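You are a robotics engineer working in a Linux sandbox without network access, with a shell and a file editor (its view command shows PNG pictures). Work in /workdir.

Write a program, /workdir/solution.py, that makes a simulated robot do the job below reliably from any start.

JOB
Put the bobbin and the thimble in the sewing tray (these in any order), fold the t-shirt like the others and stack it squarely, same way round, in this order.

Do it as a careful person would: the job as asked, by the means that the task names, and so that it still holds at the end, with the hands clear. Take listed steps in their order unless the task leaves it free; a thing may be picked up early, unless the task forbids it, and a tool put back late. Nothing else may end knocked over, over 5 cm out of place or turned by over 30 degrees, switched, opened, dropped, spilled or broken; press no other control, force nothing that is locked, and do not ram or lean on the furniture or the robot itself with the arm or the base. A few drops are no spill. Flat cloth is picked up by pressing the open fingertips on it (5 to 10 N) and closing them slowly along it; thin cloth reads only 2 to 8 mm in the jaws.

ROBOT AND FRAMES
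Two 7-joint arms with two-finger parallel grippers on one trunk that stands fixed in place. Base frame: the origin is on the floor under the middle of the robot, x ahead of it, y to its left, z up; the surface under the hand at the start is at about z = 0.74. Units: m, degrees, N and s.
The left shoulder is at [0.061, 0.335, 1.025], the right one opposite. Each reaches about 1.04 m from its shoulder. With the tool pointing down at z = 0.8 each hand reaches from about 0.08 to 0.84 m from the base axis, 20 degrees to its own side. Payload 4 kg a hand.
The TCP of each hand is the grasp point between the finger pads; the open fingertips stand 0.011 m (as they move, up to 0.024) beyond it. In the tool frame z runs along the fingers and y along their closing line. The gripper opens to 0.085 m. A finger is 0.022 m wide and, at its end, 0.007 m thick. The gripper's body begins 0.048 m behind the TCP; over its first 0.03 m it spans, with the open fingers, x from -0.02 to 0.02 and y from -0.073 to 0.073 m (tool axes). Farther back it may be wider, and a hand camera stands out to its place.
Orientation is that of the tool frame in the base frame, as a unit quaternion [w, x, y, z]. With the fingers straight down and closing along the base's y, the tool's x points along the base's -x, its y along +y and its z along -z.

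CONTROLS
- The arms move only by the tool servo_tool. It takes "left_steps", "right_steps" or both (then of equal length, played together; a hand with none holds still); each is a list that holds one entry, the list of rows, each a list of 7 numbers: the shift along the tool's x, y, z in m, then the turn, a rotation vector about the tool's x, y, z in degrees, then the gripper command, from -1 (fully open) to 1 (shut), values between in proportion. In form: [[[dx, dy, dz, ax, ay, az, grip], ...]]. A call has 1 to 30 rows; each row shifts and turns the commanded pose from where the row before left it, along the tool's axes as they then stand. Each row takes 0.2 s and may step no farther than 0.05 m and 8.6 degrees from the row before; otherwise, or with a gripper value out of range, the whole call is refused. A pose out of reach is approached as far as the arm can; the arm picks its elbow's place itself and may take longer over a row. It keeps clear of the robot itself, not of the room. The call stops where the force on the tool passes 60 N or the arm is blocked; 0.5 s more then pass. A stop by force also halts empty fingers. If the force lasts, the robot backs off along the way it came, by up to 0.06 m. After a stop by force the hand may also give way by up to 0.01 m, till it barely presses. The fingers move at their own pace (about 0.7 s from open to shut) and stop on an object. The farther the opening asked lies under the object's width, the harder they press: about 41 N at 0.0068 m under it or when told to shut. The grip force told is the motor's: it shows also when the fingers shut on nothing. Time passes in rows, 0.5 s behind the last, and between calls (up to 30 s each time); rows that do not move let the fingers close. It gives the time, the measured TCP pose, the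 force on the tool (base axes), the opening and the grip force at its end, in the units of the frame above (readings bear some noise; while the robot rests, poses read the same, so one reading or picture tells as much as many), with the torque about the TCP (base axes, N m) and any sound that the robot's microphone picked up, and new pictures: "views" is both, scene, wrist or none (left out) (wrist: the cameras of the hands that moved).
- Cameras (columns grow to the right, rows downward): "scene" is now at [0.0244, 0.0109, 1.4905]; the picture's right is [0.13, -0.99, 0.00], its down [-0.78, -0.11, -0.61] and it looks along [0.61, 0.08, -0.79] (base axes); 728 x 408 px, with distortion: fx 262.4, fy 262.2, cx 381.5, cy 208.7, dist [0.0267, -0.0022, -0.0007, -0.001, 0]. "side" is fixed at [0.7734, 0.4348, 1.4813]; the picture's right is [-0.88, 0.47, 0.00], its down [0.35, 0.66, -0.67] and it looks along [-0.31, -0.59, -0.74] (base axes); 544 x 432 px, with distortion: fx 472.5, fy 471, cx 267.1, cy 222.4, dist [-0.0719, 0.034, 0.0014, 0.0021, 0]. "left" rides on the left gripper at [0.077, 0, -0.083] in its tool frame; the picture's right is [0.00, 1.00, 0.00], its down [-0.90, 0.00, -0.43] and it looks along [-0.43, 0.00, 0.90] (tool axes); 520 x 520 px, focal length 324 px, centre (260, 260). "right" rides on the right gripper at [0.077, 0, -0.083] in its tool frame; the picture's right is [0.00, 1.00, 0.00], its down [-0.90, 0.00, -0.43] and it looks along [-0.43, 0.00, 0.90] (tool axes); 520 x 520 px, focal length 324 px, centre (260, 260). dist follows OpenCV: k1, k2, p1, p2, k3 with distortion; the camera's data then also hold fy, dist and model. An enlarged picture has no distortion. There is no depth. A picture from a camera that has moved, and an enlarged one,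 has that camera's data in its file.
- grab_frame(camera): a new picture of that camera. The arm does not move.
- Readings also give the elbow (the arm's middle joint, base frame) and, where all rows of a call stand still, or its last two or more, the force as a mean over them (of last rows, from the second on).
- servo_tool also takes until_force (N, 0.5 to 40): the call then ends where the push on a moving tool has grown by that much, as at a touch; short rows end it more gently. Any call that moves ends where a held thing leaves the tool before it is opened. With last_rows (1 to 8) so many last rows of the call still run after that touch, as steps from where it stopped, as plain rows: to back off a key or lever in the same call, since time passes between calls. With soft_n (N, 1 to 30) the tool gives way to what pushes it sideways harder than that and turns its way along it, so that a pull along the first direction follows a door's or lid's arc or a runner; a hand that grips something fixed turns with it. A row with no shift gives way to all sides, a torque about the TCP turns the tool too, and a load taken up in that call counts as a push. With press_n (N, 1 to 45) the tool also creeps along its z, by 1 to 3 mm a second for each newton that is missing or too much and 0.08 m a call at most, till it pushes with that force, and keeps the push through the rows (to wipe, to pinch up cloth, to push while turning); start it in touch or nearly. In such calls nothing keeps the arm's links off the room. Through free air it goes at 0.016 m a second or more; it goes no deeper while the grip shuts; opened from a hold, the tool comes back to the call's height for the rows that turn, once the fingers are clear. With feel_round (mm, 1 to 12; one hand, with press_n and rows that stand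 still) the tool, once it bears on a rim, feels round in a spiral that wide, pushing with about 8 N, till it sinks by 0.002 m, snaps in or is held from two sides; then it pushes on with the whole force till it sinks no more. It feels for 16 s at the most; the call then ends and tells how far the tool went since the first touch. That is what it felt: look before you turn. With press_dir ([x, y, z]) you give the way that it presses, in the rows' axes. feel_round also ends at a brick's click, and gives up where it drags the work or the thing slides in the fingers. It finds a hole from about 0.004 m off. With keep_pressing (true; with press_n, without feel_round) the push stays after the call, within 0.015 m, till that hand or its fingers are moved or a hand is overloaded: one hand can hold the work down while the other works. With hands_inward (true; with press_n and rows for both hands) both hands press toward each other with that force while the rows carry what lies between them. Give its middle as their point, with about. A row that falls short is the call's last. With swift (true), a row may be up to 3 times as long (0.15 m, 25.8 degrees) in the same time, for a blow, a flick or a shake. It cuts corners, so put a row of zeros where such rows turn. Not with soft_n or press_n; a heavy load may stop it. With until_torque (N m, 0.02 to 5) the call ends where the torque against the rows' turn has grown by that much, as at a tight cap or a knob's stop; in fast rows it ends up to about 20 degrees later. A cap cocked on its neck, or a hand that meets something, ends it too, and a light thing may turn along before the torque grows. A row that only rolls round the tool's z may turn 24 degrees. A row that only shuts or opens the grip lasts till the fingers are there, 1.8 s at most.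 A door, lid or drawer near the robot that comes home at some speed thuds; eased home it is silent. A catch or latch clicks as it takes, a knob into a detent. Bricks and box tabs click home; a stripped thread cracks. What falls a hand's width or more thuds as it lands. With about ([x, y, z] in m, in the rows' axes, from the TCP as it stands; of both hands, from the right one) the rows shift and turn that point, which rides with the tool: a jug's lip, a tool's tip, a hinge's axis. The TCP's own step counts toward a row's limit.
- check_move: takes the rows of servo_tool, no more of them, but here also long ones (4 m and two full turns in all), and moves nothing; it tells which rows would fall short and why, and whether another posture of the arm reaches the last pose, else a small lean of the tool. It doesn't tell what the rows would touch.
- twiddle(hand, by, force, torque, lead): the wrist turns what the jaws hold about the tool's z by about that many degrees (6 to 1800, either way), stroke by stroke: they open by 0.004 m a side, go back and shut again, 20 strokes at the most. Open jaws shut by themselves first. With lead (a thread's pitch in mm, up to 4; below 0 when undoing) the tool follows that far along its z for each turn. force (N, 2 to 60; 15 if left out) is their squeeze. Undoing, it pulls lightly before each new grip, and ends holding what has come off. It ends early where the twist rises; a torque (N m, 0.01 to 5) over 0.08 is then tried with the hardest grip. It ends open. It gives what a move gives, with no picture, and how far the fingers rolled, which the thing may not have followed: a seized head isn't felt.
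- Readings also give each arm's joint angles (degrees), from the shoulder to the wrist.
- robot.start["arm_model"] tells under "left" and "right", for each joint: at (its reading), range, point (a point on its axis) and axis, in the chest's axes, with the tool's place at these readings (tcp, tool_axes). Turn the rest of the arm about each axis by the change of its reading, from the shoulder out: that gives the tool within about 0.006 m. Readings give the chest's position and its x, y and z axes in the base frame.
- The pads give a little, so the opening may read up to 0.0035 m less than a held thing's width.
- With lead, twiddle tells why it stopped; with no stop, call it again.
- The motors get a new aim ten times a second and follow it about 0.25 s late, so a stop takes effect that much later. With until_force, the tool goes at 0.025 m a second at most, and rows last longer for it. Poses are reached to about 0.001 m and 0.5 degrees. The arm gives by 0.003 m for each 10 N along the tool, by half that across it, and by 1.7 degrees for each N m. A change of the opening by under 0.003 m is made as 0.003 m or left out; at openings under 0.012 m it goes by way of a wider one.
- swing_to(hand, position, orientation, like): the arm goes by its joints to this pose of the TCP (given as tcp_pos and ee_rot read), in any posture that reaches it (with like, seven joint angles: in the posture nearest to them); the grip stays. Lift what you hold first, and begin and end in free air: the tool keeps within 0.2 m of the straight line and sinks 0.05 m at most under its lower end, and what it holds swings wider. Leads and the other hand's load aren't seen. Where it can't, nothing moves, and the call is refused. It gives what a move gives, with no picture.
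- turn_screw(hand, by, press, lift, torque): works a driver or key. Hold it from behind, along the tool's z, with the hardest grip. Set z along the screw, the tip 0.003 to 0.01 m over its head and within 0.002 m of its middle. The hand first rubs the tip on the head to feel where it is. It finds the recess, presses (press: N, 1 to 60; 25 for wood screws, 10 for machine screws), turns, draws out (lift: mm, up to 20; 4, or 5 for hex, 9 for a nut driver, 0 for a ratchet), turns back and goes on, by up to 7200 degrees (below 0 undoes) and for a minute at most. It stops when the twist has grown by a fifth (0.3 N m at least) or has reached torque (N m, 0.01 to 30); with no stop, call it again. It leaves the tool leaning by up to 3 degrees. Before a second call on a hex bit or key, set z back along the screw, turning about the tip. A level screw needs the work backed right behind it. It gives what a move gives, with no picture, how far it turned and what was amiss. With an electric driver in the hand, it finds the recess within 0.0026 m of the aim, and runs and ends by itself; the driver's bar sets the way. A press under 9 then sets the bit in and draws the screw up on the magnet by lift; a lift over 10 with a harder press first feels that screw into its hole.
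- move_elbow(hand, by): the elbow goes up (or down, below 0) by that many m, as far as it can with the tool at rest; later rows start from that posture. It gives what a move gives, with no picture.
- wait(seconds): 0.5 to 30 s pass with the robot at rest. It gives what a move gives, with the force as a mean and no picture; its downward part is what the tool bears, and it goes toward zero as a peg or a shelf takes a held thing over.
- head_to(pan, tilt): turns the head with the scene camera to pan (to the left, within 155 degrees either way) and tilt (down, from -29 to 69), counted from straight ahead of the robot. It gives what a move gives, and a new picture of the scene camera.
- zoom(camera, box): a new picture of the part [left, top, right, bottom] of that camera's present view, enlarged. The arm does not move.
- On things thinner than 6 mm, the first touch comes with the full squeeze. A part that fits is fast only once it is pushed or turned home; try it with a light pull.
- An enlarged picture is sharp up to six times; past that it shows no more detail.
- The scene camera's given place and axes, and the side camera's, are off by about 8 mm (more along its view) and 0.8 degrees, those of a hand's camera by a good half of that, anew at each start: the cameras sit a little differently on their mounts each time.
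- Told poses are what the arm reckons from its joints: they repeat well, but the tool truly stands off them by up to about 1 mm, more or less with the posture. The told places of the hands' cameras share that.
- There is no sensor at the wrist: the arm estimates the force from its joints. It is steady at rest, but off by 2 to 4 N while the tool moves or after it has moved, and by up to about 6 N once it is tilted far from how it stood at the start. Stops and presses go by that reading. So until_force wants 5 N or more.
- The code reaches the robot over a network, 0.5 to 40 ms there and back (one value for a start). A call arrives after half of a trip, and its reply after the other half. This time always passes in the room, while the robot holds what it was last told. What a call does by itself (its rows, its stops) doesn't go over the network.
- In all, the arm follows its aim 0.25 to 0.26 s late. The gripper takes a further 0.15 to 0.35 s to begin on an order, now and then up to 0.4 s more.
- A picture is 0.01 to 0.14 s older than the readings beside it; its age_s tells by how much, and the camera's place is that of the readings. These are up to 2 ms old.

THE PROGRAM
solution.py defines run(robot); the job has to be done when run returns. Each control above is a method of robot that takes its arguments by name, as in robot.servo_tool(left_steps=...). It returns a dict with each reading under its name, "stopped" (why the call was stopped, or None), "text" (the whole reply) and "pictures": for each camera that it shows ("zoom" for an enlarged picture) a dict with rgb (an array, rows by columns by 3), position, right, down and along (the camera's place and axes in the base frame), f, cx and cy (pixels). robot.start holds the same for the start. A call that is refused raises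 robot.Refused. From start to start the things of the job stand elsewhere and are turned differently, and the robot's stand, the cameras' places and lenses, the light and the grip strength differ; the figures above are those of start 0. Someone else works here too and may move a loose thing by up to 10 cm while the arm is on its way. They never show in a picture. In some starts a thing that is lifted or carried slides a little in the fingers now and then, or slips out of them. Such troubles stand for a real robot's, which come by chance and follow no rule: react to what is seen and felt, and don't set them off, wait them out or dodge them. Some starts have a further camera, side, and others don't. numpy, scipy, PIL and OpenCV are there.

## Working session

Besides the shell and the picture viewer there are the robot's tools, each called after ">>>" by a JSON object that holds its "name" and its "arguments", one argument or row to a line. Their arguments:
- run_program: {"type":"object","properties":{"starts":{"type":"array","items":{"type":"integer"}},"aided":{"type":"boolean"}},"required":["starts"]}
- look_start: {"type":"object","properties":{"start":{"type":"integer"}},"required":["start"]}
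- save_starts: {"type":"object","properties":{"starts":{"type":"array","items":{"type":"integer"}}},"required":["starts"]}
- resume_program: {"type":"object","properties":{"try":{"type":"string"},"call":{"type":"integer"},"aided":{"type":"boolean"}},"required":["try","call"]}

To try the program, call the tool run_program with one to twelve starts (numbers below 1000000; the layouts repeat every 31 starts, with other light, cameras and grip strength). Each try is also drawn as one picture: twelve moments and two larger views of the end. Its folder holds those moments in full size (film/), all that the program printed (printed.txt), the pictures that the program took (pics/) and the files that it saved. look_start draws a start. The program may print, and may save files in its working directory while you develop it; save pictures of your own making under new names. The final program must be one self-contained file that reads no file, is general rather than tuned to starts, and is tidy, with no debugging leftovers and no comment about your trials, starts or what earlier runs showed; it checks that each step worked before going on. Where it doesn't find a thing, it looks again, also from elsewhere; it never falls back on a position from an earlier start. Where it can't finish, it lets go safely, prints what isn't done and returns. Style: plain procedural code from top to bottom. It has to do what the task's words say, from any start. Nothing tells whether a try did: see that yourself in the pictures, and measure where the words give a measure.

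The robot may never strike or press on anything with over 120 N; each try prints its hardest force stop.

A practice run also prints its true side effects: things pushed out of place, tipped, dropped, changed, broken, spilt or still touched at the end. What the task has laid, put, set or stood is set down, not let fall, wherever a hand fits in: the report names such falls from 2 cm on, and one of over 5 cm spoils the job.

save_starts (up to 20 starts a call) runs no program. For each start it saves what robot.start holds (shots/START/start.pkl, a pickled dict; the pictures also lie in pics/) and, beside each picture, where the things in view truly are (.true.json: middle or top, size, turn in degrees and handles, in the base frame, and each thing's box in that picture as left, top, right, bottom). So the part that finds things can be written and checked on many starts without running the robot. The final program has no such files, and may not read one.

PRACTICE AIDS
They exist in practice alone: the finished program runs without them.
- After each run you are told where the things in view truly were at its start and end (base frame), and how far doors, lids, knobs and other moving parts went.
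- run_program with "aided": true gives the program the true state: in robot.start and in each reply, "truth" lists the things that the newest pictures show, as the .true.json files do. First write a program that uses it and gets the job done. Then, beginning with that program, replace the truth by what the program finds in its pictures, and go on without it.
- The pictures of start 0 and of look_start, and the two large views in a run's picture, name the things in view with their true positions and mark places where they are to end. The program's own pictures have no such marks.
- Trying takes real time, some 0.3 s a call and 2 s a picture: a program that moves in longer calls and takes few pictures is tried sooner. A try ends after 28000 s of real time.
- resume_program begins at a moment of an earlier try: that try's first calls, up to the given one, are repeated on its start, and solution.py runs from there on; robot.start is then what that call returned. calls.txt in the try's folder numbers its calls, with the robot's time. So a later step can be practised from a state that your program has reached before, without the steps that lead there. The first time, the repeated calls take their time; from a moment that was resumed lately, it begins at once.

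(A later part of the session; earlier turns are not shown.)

View /workdir/tmp/b.png

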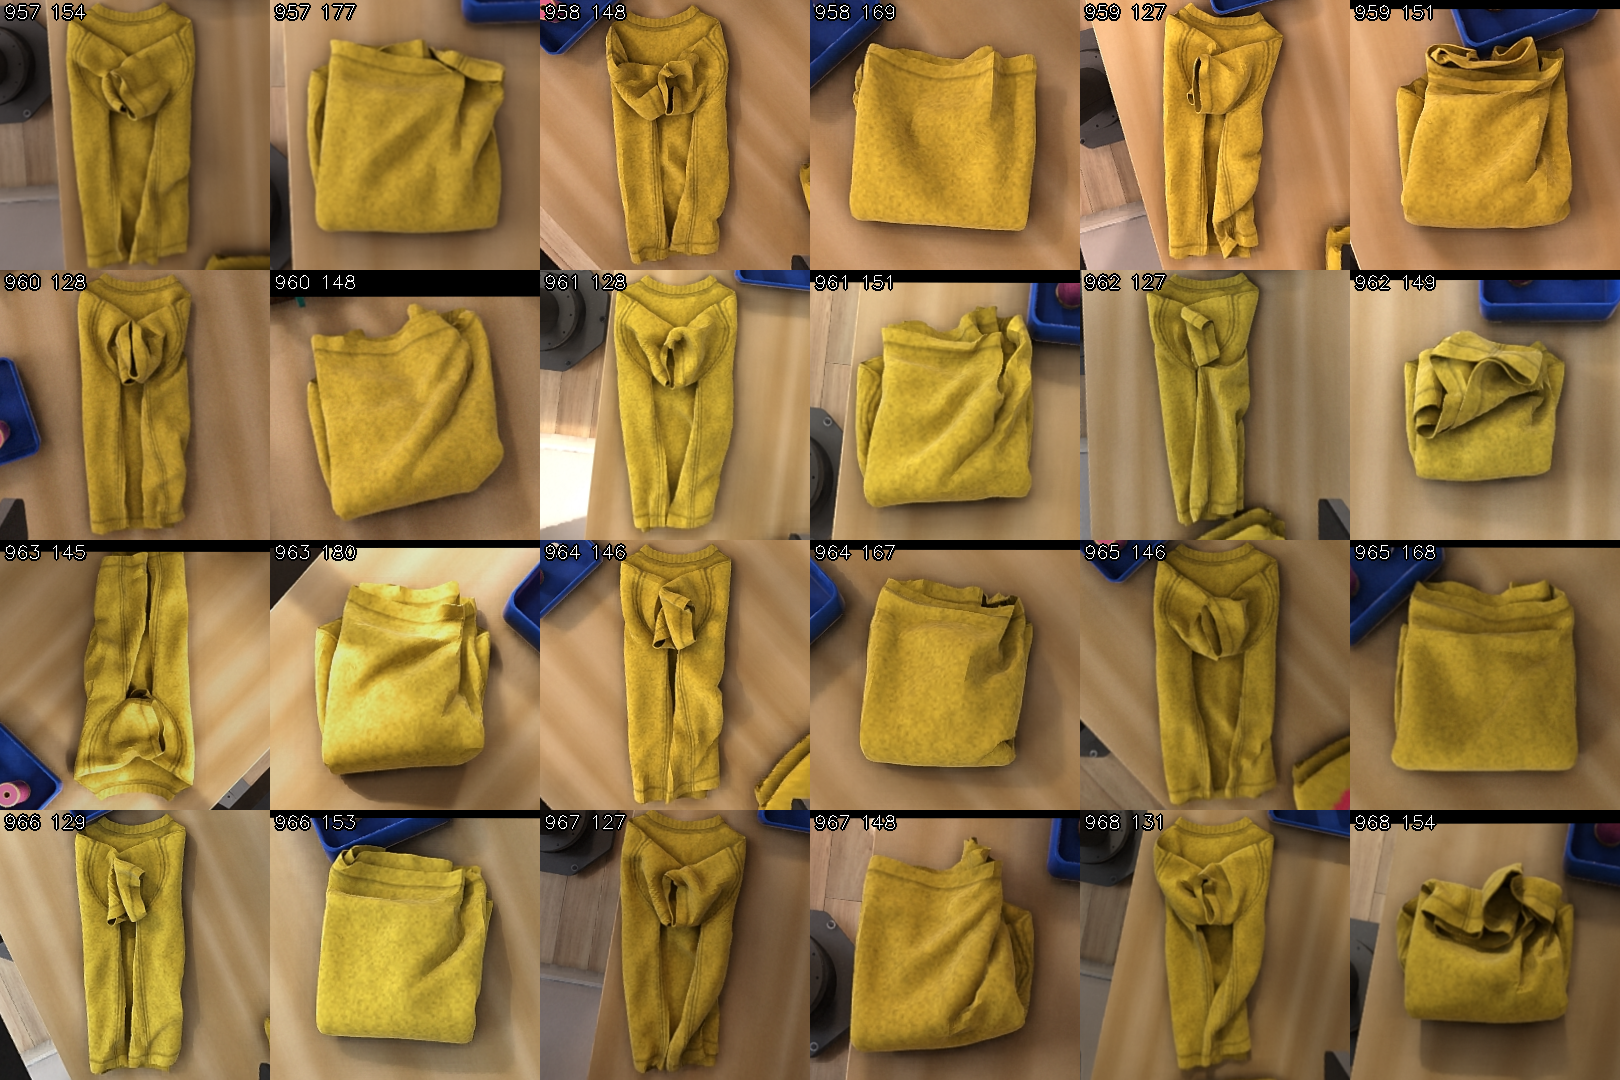

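View /workdir/tmp/a.png

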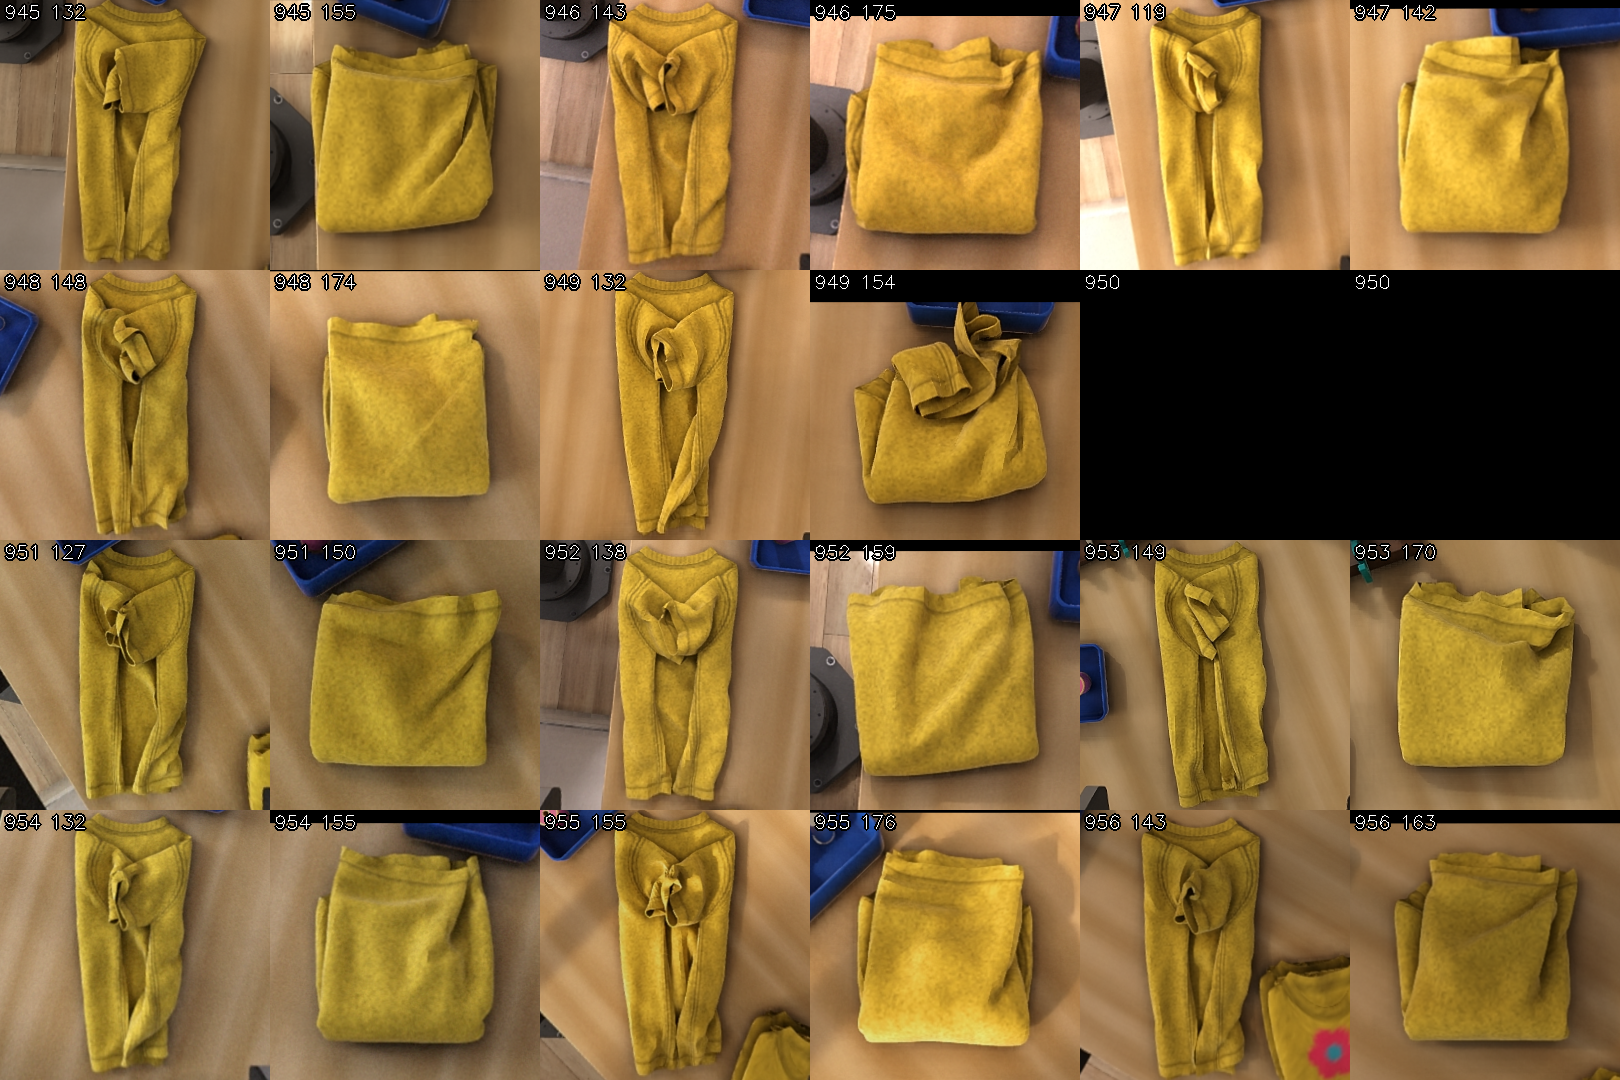

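```bash
cd /workdir; for r in 086_start962:127 086_start968:131 084_start949:132 086_start961:128; do d=${r%:*}; n=${r#*:}; echo $d; awk -v n=$n '$1>=n && $1<=n+24' runs/$d/calls.txt | awk '{printf "%s %s %s %s| ",$1,$2,$4,$5}'; echo; done; ls runs/086_start962/film; cat dev/hooks.py | head -90; cat dev/xrun_stack.py | head -60
```

```text
086_start962
127 331.6 swing_to | 128 332.4 servo_tool | 129 341.9 swing_to | 130 343.7 swing_to | 131 345.0 servo_tool | 132 346.3 servo_tool | 133 348.6 servo_tool | 134 350.4 servo_tool | 135 351.5 servo_tool | 136 355.1 swing_to | 137 361.4 swing_to | 138 362.1 servo_tool | 139 362.9 swing_to | 140 365.3 swing_to | 141 366.0 servo_tool | 142 368.4 swing_to | 143 371.3 swing_to | 144 372.6 servo_tool | 145 374.1 servo_tool | 146 375.3 servo_tool | 147 378.5 servo_tool | 148 384.3 servo_tool | 149 385.6 servo_tool | 150 388.7 servo_tool | 151 389.8 servo_tool | 
086_start968
131 347.1 swing_to | 132 349.9 swing_to | 133 350.7 servo_tool | 134 353.7 swing_to | 135 355.9 swing_to | 136 357.2 servo_tool | 137 358.9 servo_tool | 138 360.0 servo_tool | 139 361.9 servo_tool | 140 368.2 servo_tool | 141 369.3 servo_tool | 142 372.4 servo_tool | 143 373.7 servo_tool | 144 375.7 servo_tool | 145 377.0 servo_tool | 146 379.9 swing_to | 147 387.4 swing_to | 148 388.8 swing_to | 149 390.5 servo_tool | 150 391.9 servo_tool | 151 392.8 servo_tool | 152 394.6 servo_tool | 153 396.1 servo_tool | 154 396.8 servo_tool | 155 398.1 servo_tool | 
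084_start949
132 359.0 swing_to | 133 361.8 swing_to | 134 362.5 servo_tool | 135 367.2 swing_to | 136 369.9 swing_to | 137 371.7 servo_tool | 138 373.4 servo_tool | 139 374.6 servo_tool | 140 376.9 servo_tool | 141 383.4 servo_tool | 142 384.5 servo_tool | 143 387.6 servo_tool | 144 389.0 servo_tool | 145 390.9 servo_tool | 146 392.2 servo_tool | 147 395.5 swing_to | 148 402.1 swing_to | 149 403.9 servo_tool | 150 405.3 servo_tool | 151 406.2 servo_tool | 152 408.0 servo_tool | 153 409.3 servo_tool | 154 410.0 servo_tool | 155 411.8 servo_tool | 156 413.1 servo_tool | 
086_start961
128 341.9 swing_to | 129 344.1 swing_to | 130 345.2 servo_tool | 131 346.4 servo_tool | 132 348.8 servo_tool | 133 350.5 servo_tool | 134 351.6 servo_tool | 135 354.9 swing_to | 136 361.1 swing_to | 137 361.8 servo_tool | 138 362.6 swing_to | 139 365.6 swing_to | 140 366.3 servo_tool | 141 368.1 swing_to | 142 371.1 swing_to | 143 372.9 servo_tool | 144 374.7 servo_tool | 145 376.0 servo_tool | 146 377.7 servo_tool | 147 384.3 servo_tool | 148 386.4 servo_tool | 149 387.5 servo_tool | 150 391.7 servo_tool | 151 393.0 servo_tool | 152 394.9 servo_tool | 
00_0s.png
01_29s.png
02_58s.png
03_82s.png
04_105s.png
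05_130s.png
06_173s.png
07_204s.png
08_267s.png
09_315s.png
10_392s.png
11_441s.png
import time,os,sys,traceback,pickle
DRY=os.environ.get('DRY')
LOG=sys.stdout if DRY else open('log.txt','w')
np.set_printoptions(precision=3,suppress=True,linewidth=220)
TUNE={}
def T(n,d): return TUNE.get(n,d)
def fmt(a):
    if isinstance(a,(float,np.floating)): return '%.4g'%a
    if isinstance(a,(list,tuple)): return '('+' '.join(fmt(x) for x in a)+')'
    return str(a).replace('\n','') if isinstance(a,np.ndarray) else str(a)
def trace(*a): print('%.0f'%state['now']['time'],*[fmt(x) for x in a],file=LOG,flush=True)
def thing(n,r=None):
    for t in (r or state['now']).get('truth',[]):
        if t['name']==n: return t
def trace_begin(robot):
    state['robot']=robot;state['t0']=time.time();state['n']=0;f=robot.start['pictures']['scene']['f']
    TUNE.update(variant(VAR.get(f,int(round(f*10))),f in VAR));trace('TUNE',TUNE)
def topview(v,c,r=0.26,res=0.001,h=0.006,marks=(),angle=0):
    g=grid_round((0,0),r,res)[::-1,::-1];g=c+g[...,:1]*heading(angle)+g[...,1:]*heading(angle+90)
    im=np.zeros(g.shape[:2]+(3,),np.uint8)
    for w in v[::-1]:
        p=project(w,at_height(g,h)).astype(np.float32);ok=np.isfinite(sample(w,'bright',at_height(g,h)))
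        im[ok]=cv2.remap(w['rgb'][...,::-1].copy(),p[...,0],p[...,1],cv2.INTER_LINEAR)[ok]
    for pts,col in marks:
        pts=np.atleast_2d(pts)
        for q in pts:
            x,y=(q-c)@heading(angle),(q-c)@heading(angle+90);cv2.circle(im,(int(round((r-y)/res)),int(round((r-x)/res))),0 if len(pts)>30 else 3,col,-1)
    return im
def dev_relief(views,c,r,res,angle=0,top=0.11):
    g=grid_round((0,0),r,res)[::-1,::-1];g=c+g[...,:1]*heading(angle)+g[...,1:]*heading(angle+90);L=np.arange(-0.002,top,0.002);S=[]
    for v in views:
        b=np.log(v['rgb'].astype(np.float32).sum(2)+20);v['fine']=np.where(np.isfinite(v['bright']),cv2.GaussianBlur(b,(0,0),0.8)-cv2.GaussianBlur(b,(0,0),4),np.nan).astype(np.float32)
    B=lambda x:cv2.GaussianBlur(x,(0,0),0.005/res)
    for l in L:
        p=[np.nan_to_num(sample(v,'fine',at_height(g,l))) for v in views]
        S.append(cv2.GaussianBlur(np.mean([B(a*b)/np.sqrt(B(a*a)*B(b*b)+1e-10) for a,b in itertools.combinations(p,2)],0),(0,0),1.5))
    return ndimage.median_filter(L[np.argmax(S,0)],5)
def heat(H,size): return cv2.resize(cv2.applyColorMap((np.clip(H/0.05,0,1)*255).astype(np.uint8),cv2.COLORMAP_TURBO),(size,size),interpolation=cv2.INTER_NEAREST)
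def trace_survey(views):
    trace('mount',[np.r_[m[:3]*1000,np.degrees(m[3:])].round(1) for m in state['mount'].values()],'table',state['table'],[-o for n,o in state['walls']],'tray',state['tray'],'pile',state['pile'],'rest',[r[0] for r in state['rest'].values()])
    if DRY: return
    pickle.dump(({k:v for k,v in state.items() if k not in('robot','clutter','now')},[{k:v[k] for k in('camera','position')} for v in views]),open('state.pkl','wb'))
    g,h=state['heights'];a=topview(views[::-1][2:]+views[-2:],state['middle'],0.8,0.003,0);cv2.imwrite('map.jpg',np.hstack([a,heat(h[::-1,::-1]/6,len(a))]))
def trace_top(tag,views,outline,marks,*more):
    t=thing('baby t-shirt');trace(tag,*more,'top',t and t['top_z'])
    if DRY: return
    c=(outline.max(0)+outline.min(0))/2;r=0.14 if tag in('heap','bundle') else 0.24;state['n']+=1
    a=topview(views,c,r,r/240,marks=[(outline[::2],(255,0,0)),(np.array(marks),(0,0,255))])
    cv2.imwrite('%s_%d.jpg'%(tag,state['n']),a);cv2.imwrite('%sH_%d.jpg'%(tag,state['n']),heat(H:=dev_relief(views,c,r,0.0015,top=0.07),len(a)))
    m=np.zeros(H.shape,np.uint8);cv2.fillPoly(m,[np.int32((r-(outline-c))[:,::-1]/0.0015)],1);trace('   relief',np.percentile(H[cv2.erode(m,np.ones((15,15)))>0],[5,50,90,99])*1000)
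def trace_route(tag,route,bites=None):
    trace('route',tag,route[0],route[3],'real %.0f'%(time.time()-state['t0']),bites and [bites[h][route[3][h]][1] for h in bites])
    if route[0]>=UNSAFE or DRY and route[0]>15:
        hs=list(route[1]);c=np.array([route[1][h] for h in hs]);n=legs_of(c,0.05,12);w=cut(c,n);f=safety({h:w[i][None] for i,h in enumerate(hs)},{**{h:state['rest'][h][1] for h in HANDS},**route[2]})[0][0]
        nm=[h[0]+'.'+x for h in hs for x in['reach']+['J%d'%j for j in range(1,8)]+['trunk','table','back','side'][:2+len(state['walls'])]+['clutter']];nm+=['arms']*99;leg=np.repeat(np.arange(1,len(n)+1),n)
        trace('worst',sorted({nm[j]:'%s %.1f@%d'%(nm[j],f[:,j].min(),leg[f[:,j].argmin()]) for j in np.argsort(-f.min(0)) if f[:,j].min()<0.2}.values()))
    for h,k in route[1].items(): trace('   ',h,' '.join('(%.0f,%.0f,%.0f)'%tuple(x[3:]) for x in k))
def trace_side(tag,lie):
    if DRY: return
    robot=state['robot'];c=(here('left')[:3]+here('right')[:3])/2-[0,0,0.17]
    for cam in('side','scene'):
        if cam not in robot.start['pictures']: continue
        v=view_of(robot.start,cam);u=project(v,c);h=0.24*v['lens'][0,0]/norm(c-v['position']);H,W=v['rgb'].shape[:2];h=min(h,H/2-1);u=np.clip(u,[h,h],[W-h,H-h])
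        cv2.imwrite('%s_%s.jpg'%(tag,cam),robot.zoom(camera=cam,box=[int(u[0]-h),int(u[1]-h),int(u[0]+h),int(u[1]+h)])['pictures']['zoom']['rgb'][...,::-1])
def trace_end(robot,tag='end'):
    c,a,size=state['pile'];vs=[]
    for d in(a+90,a-90): vs+=look(robot,c,0.33,None,10*heading(d),'right')
    t=thing('baby t-shirt');trace('END',t and {k:t[k] for k in t if k in('top_z',)},'real %.0f'%(time.time()-state['t0']))
    if DRY: return
    box=along_edges(np.array([c+i*size[0]/2*heading(a)+j*size[1]/2*heading(a+90) for i,j in((1,1),(-1,1),(-1,-1),(1,-1))]),0.002)
    im=topview(vs[::-1],c,0.14,0.28/480,0.06,[(box,(255,0,0))],a);cv2.imwrite(tag+'.jpg',im);cv2.imwrite(tag+'H.jpg',heat(dev_relief(vs,c,0.14,0.0012,a)-0.04,len(im)))
JL=None if DRY else open('joints.txt','w')
def trace_note(r):
    if DRY: return
    print('%.1f'%r['time'],*[fmt(np.array(r[h+k],float).round(d)) for h in HANDS for k,d in(('_joint angles',0),('_tcp_pos',3),('_wrist_force',0),('_opening',4))],(r.get('stopped') or '')[:90],file=JL,flush=True)
    if r.get('stopped') and 'as much as was asked' not in r['stopped']: trace('STOP',r['stopped'][:110],*[np.array(r[h+'_joint angles']).round() for h in HANDS],*[np.array(r[h+'_wrist_force']).round() for h in HANDS])

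def snap(robot,c,half=0.15):
    if DRY: return
    state['k']=state.get('k',0)+1
    for cam in('side','scene'):
        if cam not in robot.start['pictures']: continue
        v=view_of(robot.start,cam);u=project(v,c);h=half*v['lens'][0,0]/((c-v['position'])@v['axes'][:,2]);H,W=v['rgb'].shape[:2];h=min(h,H/2-1);u=np.clip(u,[h,h],[W-h,H-h])
        cv2.imwrite('m%s%02d.jpg'%(cam,state['k']),cv2.resize(robot.zoom(camera=cam,box=[int(u[0]-h),int(u[1]-h),int(u[0]+h),int(u[1]+h)])['pictures']['zoom']['rgb'][...,::-1],(400,400),interpolation=cv2.INTER_AREA))
def filmed(robot,goals,step,at):
    if not T('film',0): return carry(robot,goals,step)
    first=0
    for k in at:
        ok=carry(robot,stretch_of(goals,first,k+1),step);first=k+1
        c=np.mean([here(h)[:3] for h in goals],0);c[2]=max(c[2]-0.06,0.78);snap(robot,c)


def run(robot):
    try:
        L=resumed(robot)
        import re
        m=re.findall(r'bundle \(\[(.*?)\] (\S+)\) (\S+)',L)[-1]
        lie,length=(np.array(m[0].split(),float),float(m[1])),float(m[2])
        lie,length,outline=see_folded(robot,lie,length)
        route,_=plan_stacking(lie,length,None);trace_route('stack',route)
        (hand, way), = set_out(robot, route).items()
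        scoop(robot,hand,way)
        def sn():
            c=here(hand)[:3].copy();c[2]=max(c[2]-0.06,0.79);snap2(robot,c)
        f=T('film',0);last=T('last',12)
        if f==2:
            sn()
            for w in cut(way[2:8],[2,3,1,1,1]): carry(robot,{hand:[w]},0.03);sn()
            return
        carry(robot,{hand:way[3:8]},0.03);hold_still(robot,{hand:0},3)
        if f:
            carry(robot,{hand:way[8:10]},0.02);sn()
            for k in range(10,last): carry(robot,{hand:way[k:k+1]},0.02);sn()
            hold_still(robot,{hand:T('open',0.03)});sn()
            for k in range(last,len(way)): glide(robot,{hand:way[k:k+1]},0.02);sn() if k<len(way)-1 else 0
        else:
            carry(robot,{hand:way[8:last]},0.02)
            let_go(robot, [hand], {hand: way[last:]}, T('open',0.03))
        snap2(robot,at_height(state['pile'][0],0.05))
        trace_end(robot,'pre')
        if not T('pats_too',0): return
        smooth(robot);trace_end(robot);check_stack(robot)
    except Exception: trace(traceback.format_exc()); print("EXC")
```

```bash
cd /workdir; cat src/a_base.py
```

```text
import itertools

import numpy as np
import cv2
from scipy import ndimage
from scipy.optimize import least_squares
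from scipy.spatial import cKDTree
from scipy.spatial.transform import Rotation

HANDS = ("left", "right")
TABLE_Z = 0.74
TIP = 0.024                  # shut fingertips beyond the TCP
WRIST = 0.31                 # wrist joint behind the TCP
ARM_REACH = 0.729            # from the shoulder to the wrist joint
TRUNK = 0.05                 # radius that the arms keep out of
UNSAFE = 1000.0              # the cost of a way that is not safe
STRAIGHT_DOWN = np.diag([-1.0, 1.0, -1.0])

state = {}


class GiveUp(Exception):
    """A step failed and there is no way left to put it right."""


# ---------------------------------------------------------------- geometry

def heading(degrees):
    a = np.radians(degrees)
    return np.stack([np.cos(a), np.sin(a)], -1)


def bearing(v):
    v = np.asarray(v)
    return np.degrees(np.arctan2(v[..., 1], v[..., 0]))


def wrap(degrees, period=360.0):
    return (degrees + period / 2) % period - period / 2


def norm(v):
    return np.linalg.norm(v, axis=-1)


def at_height(xy, height):
    """The point that far above the table."""
    xy = np.asarray(xy, float)
    return np.concatenate([xy[..., :2], np.broadcast_to(TABLE_Z + np.asarray(height, float), xy.shape[:-1])[..., None]], -1)


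def turn(vector):
    """Rotation matrices from rotation vectors (radians)."""
    vector = np.asarray(vector, float)
    return Rotation.from_rotvec(vector.reshape(-1, 3)).as_matrix().reshape(vector.shape[:-1] + (3, 3))


def turn_of(matrix):
    return Rotation.from_matrix(matrix.reshape(-1, 3, 3)).as_rotvec().reshape(matrix.shape[:-2] + (3,))


def tool_axes(yaw, lean=(0.0, 0.0)):
    """Fingers down, turned by yaw, then tipped by the level vector lean (degrees) toward where it points."""
    yaw, lean = np.radians(yaw), np.radians(lean)
    tilt = np.stack([lean[..., 1], -lean[..., 0], 0 * lean[..., 0]], -1)
    return turn(tilt) @ turn(np.multiply.outer(yaw, [0.0, 0.0, 1.0])) @ STRAIGHT_DOWN


def grip_for(opening):
    return float(np.clip(1 - 2 * opening / 0.085, -1, 1))


def tip_beyond_tcp(opening):
    return float(np.sqrt(0.05713 ** 2 - (opening / 2 - 0.0049) ** 2)) - 0.0325


# ---------------------------------------------------------------- arm model

def chain(hand, joints):
    """Joint points, joint axes, TCP and tool axes for an array of joint readings."""
    model = state["model"][hand]
    angles = np.radians(joints - model["at"])
    rot = np.broadcast_to(np.eye(3), angles.shape[:-1] + (3, 3))
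    shift = np.zeros(angles.shape[:-1] + (3,)) + state["chest"]
    points, axes = [], []
    for i in range(7):
        point, axis = model["point"][i], model["axis"][i]
        points.append(rot @ point + shift)
        axes.append(rot @ axis)
        k = np.cross(np.eye(3), axis)
        a = angles[..., i, None, None]
        rot = rot @ (np.eye(3) + np.sin(a) * k + (1 - np.cos(a)) * (k @ k))
        shift = points[-1] - rot @ point
    return np.stack(points, -2), np.stack(axes, -2), rot @ model["tcp"] + shift, rot @ model["tool_axes"].T


def follow(hand, joints, places, axes):
    """The joints along ways of poses (way, step, ...), moving as little as they can, as the arm does."""
    q = np.broadcast_to(joints, (len(places), 7)).astype(float)
    track = []
    for step in range(places.shape[1]):
        for _ in range(2):
            points, directions, tcp, rot = chain(hand, q)
            jacobian = np.concatenate([np.cross(directions, tcp[:, None] - points), directions], -1)
            off = axes[:, step] @ rot.transpose(0, 2, 1)
            twist = np.stack([off[:, 2, 1] - off[:, 1, 2], off[:, 0, 2] - off[:, 2, 0], off[:, 1, 0] - off[:, 0, 1]], -1)
            error = np.concatenate([places[:, step] - tcp, twist / 2], -1)
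            weights = np.linalg.solve(jacobian.transpose(0, 2, 1) @ jacobian + 1e-4 * np.eye(6), error[..., None])
            q = q + np.clip(np.degrees(jacobian @ weights)[..., 0], -25, 25)
        track.append(q)
    return np.stack(track, 1)


# A "spot" is a hand's pose as six numbers: the shut fingertips' x, y, z, then yaw and lean as in tool_axes.

def spot(xy, height, yaw, lean=(0.0, 0.0)):
    return np.array([xy[0], xy[1], TABLE_Z + height, yaw, lean[0], lean[1]], float)


def poses_of(spots):
    axes = tool_axes(spots[..., 3], spots[..., 4:6])
    return spots[..., :3] - TIP * axes[..., 2], axes


def between(a, b, steps):
    """Even steps from a (left out) to b; a and b may be arrays of spots."""
    share = np.arange(1, steps + 1)[:, None] / steps
    return a[..., None, :] + (b - a)[..., None, :] * share


# Balls round the gripper, its camera and the wrist: x, y, z in the tool frame and radius.
HAND_BALLS = np.array([[0, 0, 0.008, 0.016], [0, 0.022, -0.04, 0.026], [0, -0.022, -0.04, 0.026],
                       [0, 0.028, -0.082, 0.032], [0, -0.028, -0.082, 0.032], [0.08, 0, -0.095, 0.026],
                       [-0.05, 0, -0.11, 0.027], [0.058, 0, -0.17, 0.032],
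                       [0, 0, -0.13, 0.047], [0, 0, -0.19, 0.048], [0, 0, -0.25, 0.048], [0, 0, -0.31, 0.056]])
ARM_RADII = np.array([0.05, 0.05, 0.052, 0.072, 0.06, 0.055, 0.052])
RADII = np.concatenate([HAND_BALLS[:, 3], ARM_RADII])
BERTHS = RADII + 0.009 * (np.arange(len(RADII)) > 10)       # the robot keeps its arms farther apart than its hands


def balls(hand, joints):
    """The middles of the balls that wrap the arm; their sizes are RADII."""
    points, _, tcp, rot = chain(hand, joints)
    shoulder, elbow, wrist = points[..., 1, :], points[..., 3, :], points[..., 5, :]
    arm = [wrist + (elbow - wrist) * k for k in (0.25, 0.5, 0.75, 1.0)]
    arm += [elbow + (shoulder - elbow) * k for k in (0.2, 0.4, 0.6)]
    return np.concatenate([tcp[..., None, :] + HAND_BALLS[:, :3] @ np.swapaxes(rot, -1, -2), np.stack(arm, -2)], -2)


def margins(hand, joints, spots):
    """The room kept along ways of spots (way, step, 6) by the reach, each joint and the arm's bulk, in cm or in
    steps of 4 degrees, below 0 where the way is not safe. Also gives the joints along the ways."""
    places, axes = poses_of(spots)
    stretch = places - WRIST * axes[..., 2] - state["chest"] - state["model"][hand]["point"][1]
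    length = norm(stretch)[..., None]
    track = follow(hand, joints, places - stretch * np.maximum(1 - ARM_REACH / length, 0), axes)
    low, high = state["model"][hand]["range"].T
    spare = np.minimum(track - low - [10, 10, 10, 0, 10, 8, 12], high - track - [10, 10, 10, 3, 10, 8, 12]) / 4
    spare[..., 5] = np.minimum(spare[..., 5], (track[..., 5] - 14) / 4)
    straying = T("stray", 0.0015) * np.maximum(30 - track[..., 5:6], 0) * (np.arange(len(RADII)) >= len(HAND_BALLS))
    return np.concatenate([(ARM_REACH - length) * 100, spare, room_gap(balls(hand, track), straying) * 100], -1), track


def room_gap(middles, straying=0.0):
    """The least gaps between an arm's balls and the trunk, the table top, the walls and the tall things on the table.
    A ball may stray toward a wall: near the wrist's limit, the robot swings the elbow out."""
    gaps = [(norm(middles[..., :2]) - RADII - TRUNK).min(-1), (middles[..., 1:, 2] - TABLE_Z - RADII[1:]).min(-1) * 4]
    for normal, offset in state["walls"]:
        gaps.append((middles[..., :2] @ normal - offset - RADII - state["doubt"] - straying).min(-1))
    if "clutter" in state:
        corner, cell, distances = state["clutter"]
        cells = np.moveaxis((middles[..., 1:, :] - corner) / cell, -1, 0)
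        gaps.append((ndimage.map_coordinates(distances, cells, order=1, mode="nearest") - RADII[1:]).min(-1) * 2)
    return np.stack(gaps, -1)


def arms_gap(left_joints, right_joints):
    """The gap between each ball of either arm and the other arm."""
    a, b = balls("left", left_joints), balls("right", right_joints)
    squares = (a * a).sum(-1)[..., :, None] + (b * b).sum(-1)[..., None, :] - 2 * a @ np.swapaxes(b, -1, -2)
    gaps = np.sqrt(np.maximum(squares, 0)) - BERTHS[:, None] - BERTHS
    return np.concatenate([gaps.min(-1), gaps.min(-2)], -1)


def safety(ways, joints):
    """All margins (way, step, figure) of ways {hand: (way, step, 6)} played together from these joints; a hand with
    joints but no way holds still. Also gives the joints along the ways."""
    figures, tracks = [], {hand: q[None, None] for hand, q in joints.items()}
    for hand in ways:
        margin, tracks[hand] = margins(hand, joints[hand], ways[hand])
        figures.append(margin)
    if len(tracks) == 2:
        figures.append(arms_gap(tracks["left"], tracks["right"]) * 100)
    return np.concatenate(figures, -1), tracks


def legs_of(corners, step, angle):
    """Into how many steps each leg between the corners (hand, corner, 6) has to be cut."""
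    legs = np.diff(corners, axis=1)
    roll, tip = abs(legs[..., 3]), norm(legs[..., 4:6])
    turning = np.hypot(roll, tip) + 0.25 * np.minimum(roll, tip)
    return np.maximum(np.ceil(np.maximum(norm(legs[..., :3]) / step, turning / angle).max(0) - 1e-6), 1).astype(int)


def cut(corners, counts):
    return np.concatenate([between(corners[..., i, :], corners[..., i + 1, :], n) for i, n in enumerate(counts)], -2)


# A "key" is a spot and three more numbers that tell how readily it gives, in degrees: in yaw, in lean across the
# closing line and in lean along it.
FREE, LOOSE, STEADY, FIRM, PINCH = (60, 40, 40), (30, 35, 35), (12, 35, 35), (12, 20, 15), (10, 22, 2.5)


def key(xy, height, yaw, give, lean=(0.0, 0.0)):
    return np.r_[spot(xy, height, yaw, lean), give]


def bend(keys, others):
    """Bends the keys {hand: (key, 9)} as little as it takes to make the way through them safe, with the other hands
    at the given joints; a way that stays just short of safe is bent once more, harder. Gives the cost, the bent spots
    and the joints at the first of them."""
    hands = list(keys)
    given = np.array([keys[hand] for hand in hands])
    slack, shape = given[..., 6:], given[..., 6:].shape
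    openers = [easy_pose(hand, keys[hand][0]) for hand in hands]
    joints = {**others, **{hand: opener[1] for hand, opener in zip(hands, openers)}}
    corners = np.concatenate([[opener[0][None] for opener in openers], given[..., :6]], 1)

    def weigh(changes, counts, stiffness):
        turned = changes.reshape((-1,) + shape) * slack
        bent = np.repeat(corners[None], len(turned), 0)
        bent[:, :, 1:, 3] += turned[..., 0]
        yaw = bent[:, :, 1:, 3]
        bent[:, :, 1:, 4:6] += turned[..., 1:2] * heading(yaw) + turned[..., 2:3] * heading(yaw + 90)
        bent[:, :, 0, 3] = bent[:, :, 1, 3]
        ways = cut(bent, counts)
        figures, tracks = safety({hand: ways[:, i] for i, hand in enumerate(hands)}, joints)
        figures = figures[:, 3:].reshape(len(figures), -1)
        misses = [changes, 0.02 * np.diff(turned, axis=2).reshape(len(turned), -1), stiffness * np.minimum(figures - 1.0, 0)]
        return np.concatenate(misses, 1), figures.min(1), bent, tracks

    def steps_for(bent):
        return np.r_[4, legs_of(bent[:, 1:], 0.07, 22.0)]

    size = int(np.prod(shape))
    changes, counts = np.zeros(size), steps_for(corners)
    shares = np.array([0, 0.03, 0.1, 0.25, 0.5, 0.75, 1.0])[:, None]
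    for stiffness in T("stiff", (1.5, 4.0)):
        for _ in range(20):
            probes = weigh(changes + np.vstack([np.zeros(size), 0.02 * np.eye(size)]), counts, stiffness)[0]
            slopes = (probes[1:] - probes[0]) / 0.02
            step = np.linalg.solve(slopes @ slopes.T + 0.5 * np.eye(size), -slopes @ probes[0])
            step *= min(1.0, 35 / max(abs(step * slack.ravel()).max(), 1e-9))
            misses, _, bent, _ = weigh(changes + shares * step, counts, stiffness)
            costs = (misses ** 2).sum(1)
            changes = changes + shares[costs.argmin()] * step
            if costs.min() >= 0.98 * costs[0]:
                break
        counts = np.maximum(counts, steps_for(bent[costs.argmin()]))
        misses, least, bent, tracks = weigh(changes[None], counts, 1.5)
        if not -T("hope", 4) < least[0] < 0:
            break
    cost = (misses ** 2).sum() + (UNSAFE if least[0] < 0 else 0)
    return cost, dict(zip(hands, bent[0, :, 1:])), {hand: tracks[hand][0, 3] for hand in hands}


def plan(options):
    """The cheapest safe way among the options {hand: [(cost, keys)]}, each also tried with the hand turned half
    round; a hand with none rests. Gives the cost, the spots, the first joints and which option each hand took."""
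    others = {hand: state["rest"][hand][1] for hand in HANDS if hand not in options}
    alone = []
    for hand, choices in options.items():
        found = []
        for number, (cost, keys) in enumerate(choices):
            keys = np.array(keys)
            rolls = keys[:, 3] - middle_yaw(hand, keys)
            half_turns = sorted(range(-720, 721, 180), key=lambda more: abs(rolls + more).max())
            for more in half_turns[:1 + (abs(rolls + half_turns[1]).max() < 175)]:
                turned = keys + more * np.eye(9)[3]
                result = bend({hand: turned}, others)
                found.append((cost + result[0], cost, turned, number, result))
        alone.append(sorted(found, key=lambda choice: choice[0]))
    best = None
    for rank, choices in enumerate(sorted(itertools.product(*alone), key=lambda choices: sum(choice[0] for choice in choices))):
        if best and (best[0] < sum(choice[0] for choice in choices) + 1.0 or rank >= (6 if best[0] < UNSAFE else 12)):
            break
        cost, spots, joints = choices[0][4] if others else bend({h: c[2] for h, c in zip(options, choices)}, others)
        cost += sum(choice[1] for choice in choices)
        if not best or cost < best[0]:
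            best = cost, spots, joints, {hand: choice[3] for hand, choice in zip(options, choices)}
    return best


# ---------------------------------------------------------------- motion

def note(reply):
    state["now"] = reply
    trace_note(reply)  #D
    return reply


def joints_of(hand):
    return np.array(state["now"][hand + "_joint angles"], float)


def opening(hand):
    return state["now"][hand + "_opening"]


def pose(hand):
    w, x, y, z = state["now"][hand + "_ee_rot"]
    return np.array(state["now"][hand + "_tcp_pos"], float), Rotation.from_quat([x, y, z, w]).as_matrix()


def shoulder(hand):
    return state["chest"][:2] + state["model"][hand]["point"][0][:2]


def middle_yaw(hand, xy):
    """The yaw at which the wrist's roll is in the middle of its range."""
    return bearing(np.asarray(xy)[..., :2] - shoulder(hand)) + (180 if hand == "left" else -180)


def here(hand):
    place, axes = pose(hand)
    along = axes[:, 2]
    lean = np.degrees(np.arccos(np.clip(-along[2], -1, 1))) * along[:2] / max(norm(along[:2]), 1e-9)
    yaw = bearing(-(tool_axes(0.0, lean) @ STRAIGHT_DOWN).T @ axes[:, 0])
    tip = place + TIP * along
    guess = middle_yaw(hand, tip) + joints_of(hand)[6] * (-1 if hand == "left" else 1)
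    return np.array([*tip, guess + wrap(yaw - guess), *lean])


def easy_pose(hand, where):
    """A spot well within reach on the way to this one, and about the joints for it with the elbow up."""
    side = 1 if hand == "right" else -1
    az = bearing(where[:2] - shoulder(hand))
    joints = np.array([side * az, 20, 0, 90, 0, 70, side * (where[3] - middle_yaw(hand, where))])
    return spot(shoulder(hand) + 0.48 * heading(az), 0.2, where[3]), joints


def elbow_up(hand, where):
    """The joints that hold the hand at this spot with the elbow up."""
    first, joints = easy_pose(hand, where)
    return margins(hand, joints, between(first, where, 6)[None])[1][0, -1]


def play(robot, ways, **options):
    """Runs the ways {hand: (places, axes)}, with each hand's grip as last set. Gives why they ended early, or None."""
    count, done = len(next(iter(ways.values()))[0]), 0
    for _ in range(count // 30 + 4):
        steps = {}
        for hand, (places, turns) in ways.items():
            place, axes = pose(hand)
            places, turns = np.vstack([place, places[done:done + 30]]), np.concatenate([axes[None], turns[done:done + 30]])
            shift = np.einsum("nji,nj->ni", turns[:-1], np.diff(places, axis=0))
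            twist = np.degrees(turn_of(turns[:-1].transpose(0, 2, 1) @ turns[1:]))
            share = np.minimum(0.0495 / np.maximum(norm(shift), 1e-9), 1), np.minimum(8.5 / np.maximum(norm(twist), 1e-9), 1)
            rows = np.c_[shift * share[0][:, None], twist * share[1][:, None], np.full(len(shift), state["grip"][hand])]
            steps[hand + "_steps"] = [rows.tolist()]
        given = {name: value for name, value in options.items() if name != "views" or done + 30 >= count}
        stopped = note(robot.servo_tool(**steps, **given))["stopped"]
        if stopped and not ("left the tool" in stopped and min(state["grip"][hand] for hand in ways) < 0.9):
            return stopped
        done += 30 if not stopped else int(np.argmin(sum(norm(way[0][done:done + 30] - pose(hand)[0]) for hand, way in ways.items())))
        if done >= count:
            return None
    return stopped


def hold_still(robot, openings, rows=1, **options):
    """Rows that only set the fingers of these hands; an opening of 0 shuts them."""
    for hand, width in openings.items():
        state["grip"][hand] = grip_for(width)
    steps = {hand + "_steps": [[[0, 0, 0, 0, 0, 0, state["grip"][hand]]] * rows] for hand in openings}
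    return note(robot.servo_tool(**steps, **options))


def glide(robot, goals, step=0.044, **options):
    """Straight legs through the goals {hand: spots}. Gives why the arms stopped short, or None."""
    corners = np.array([np.vstack([here(hand), goal]) for hand, goal in goals.items()])
    ways = cut(corners, legs_of(corners, step, 8.0))
    return play(robot, {hand: poses_of(way) for hand, way in zip(goals, ways)}, **options)


def touch_down(robot, hand, where, step, force):
    """Lowers the hand toward the spot till it touches. The force reading jumps at times, so a touch well above
    the spot must be felt again."""
    for _ in range(4):
        before = here(hand)[2]
        glide(robot, {hand: [where]}, step, until_force=force)
        if here(hand)[2] < where[2] + 0.008 or before - here(hand)[2] < 0.002:
            return


def stretch_of(spots, first, last=None):
    return {hand: way[first:last] for hand, way in spots.items()}


def raised(where, by):
    return where + by * np.eye(len(where))[2]


def drawn_back(where, by):
    """The spot that far back along the fingers."""
    return where - by * np.r_[tool_axes(where[3], where[4:6])[:, 2], np.zeros(len(where) - 3)]


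def swing(robot, hand, joints, where=None, splits=2):
    """One swing by the joints; where the robot finds no way, in halves and at last by rows."""
    place, axes = chain(hand, joints)[2:] if where is None else poses_of(where)
    x, y, z, w = Rotation.from_matrix(axes).as_quat()
    try:
        return not note(robot.swing_to(hand=hand, position=place.tolist(), orientation=[w, x, y, z], like=joints.tolist()))["stopped"]
    except robot.Refused as e:
        trace("refused", hand, joints_of(hand), joints, str(e))  #D
        if splits:
            return swing(robot, hand, (joints + joints_of(hand)) / 2, None, splits - 1) and swing(robot, hand, joints, where, splits - 1)
        way = between(joints_of(hand), joints, int(abs(joints - joints_of(hand)).sum() / 3) + 1)
        return not play(robot, {hand: chain(hand, way)[2:]}) and norm(pose(hand)[0] - place) < 0.02


def swings_between(hand, joints, end):
    """The joints to swing through from these joints {hand: joints} to end, with the arm lifted at either end or
    turned aside midway where that keeps it clearer. Gives their cost, the room that they keep and the joints."""
    start, (aside, lift), options = joints[hand], np.eye(7)[:2], []
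    lack = min(room_gap(balls(hand, start[None]))[:, 1:].min(), 0)
    detours = [[start - first * lift] * (first > 0) + [end - last * lift] * (last > 0)
               for first, last in ((0, 0), (0, 14), (14, 0), (14, 14), (0, 26), (26, 0), (26, 26))]
    detours += [[(start + end) / 2 + by * aside] for by in (15, -15, 30, -30)]
    for detour in detours:
        stops = detour + [end]
        way = {**joints, hand: cut(np.array([start] + stops), [16] * len(stops))[1:-2]}
        gaps = room_gap(balls(hand, way[hand]))
        room = min(gaps[:, 1:].min() - lack, 0.012)
        apart = min(arms_gap(way["left"], way["right"]).min(), gaps[:, 0].min(), 0.012)
        options.append((0.003 * len(stops) + 3 * (0.012 - room) + 0.012 - apart, room, stops))
        if min(room, apart) > (0.0 if lack else 0.01):
            break
    return min(options, key=lambda option: option[0])


def travel(robot, goals):
    """Swings empty hands to the goals {hand: (spot, joints)} and a hand with none to its rest, by way of the rests
    where the way is not clear. A swing keeps clear of the robot by itself, but not of the room."""
    goals, failed = {**state["rest"], **goals}, None
    for attempt in range(3):
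        plans = []
        for resting in ([], ["left"], ["right"], ["left", "right"], ["right", "left"])[3 * min(attempt, 1):]:
            for order in [order for order in (HANDS, HANDS[::-1]) if order != failed]:
                joints, swings, total, least = {hand: joints_of(hand) for hand in HANDS}, [], 0.0, 1.0
                for hand, (where, end) in [(h, state["rest"][h]) for h in resting] + [(h, goals[h]) for h in order]:
                    if abs(end - joints[hand]).max() > 1.5:
                        cost, room, stops = swings_between(hand, joints, end)
                        swings += [(hand, stop, None) for stop in stops[:-1]] + [(hand, end, where)]
                        joints[hand], total, least = end, total + cost, min(least, room)
                plans.append((total, least, swings, order))
            if min(plan[0] for plan in plans) < 0.013:
                break
        total, least, swings, failed = min(plans, key=lambda plan: plan[0])
        if total > 0.03: trace("tight travel", total, least, [(h, e.round()) for h, e, w in swings])  #D
        if least > -0.03 and all(swing(robot, *one) for one in swings):
            return
        for hand in HANDS:
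            glide(robot, {hand: [drawn_back(here(hand), 0.04)]})
    raise GiveUp("the arms found no clear way")


def set_out(robot, route):
    """Brings the hands to the first spots of a planned route and gives its spots."""
    cost, spots, joints, _ = route
    if cost >= UNSAFE:
        raise GiveUp("the work is out of the arms' safe reach")
    travel(robot, {hand: (spots[hand][0], joints[hand]) for hand in spots})
    return spots


def begin(robot):
    start = note(robot.start)
    state["chest"] = np.array(start["chest position"], float)
    state["model"] = {hand: {key: np.array(value, float) for key, value in start["arm_model"][hand].items()} for hand in HANDS}
    for model in state["model"].values():
        model["axis"] /= norm(model["axis"])[:, None]
    state["grip"] = {hand: -1.0 for hand in HANDS}
    state["walls"], state["doubt"], state["mount"], state["casts"] = [], 0.03, {}, {}
```

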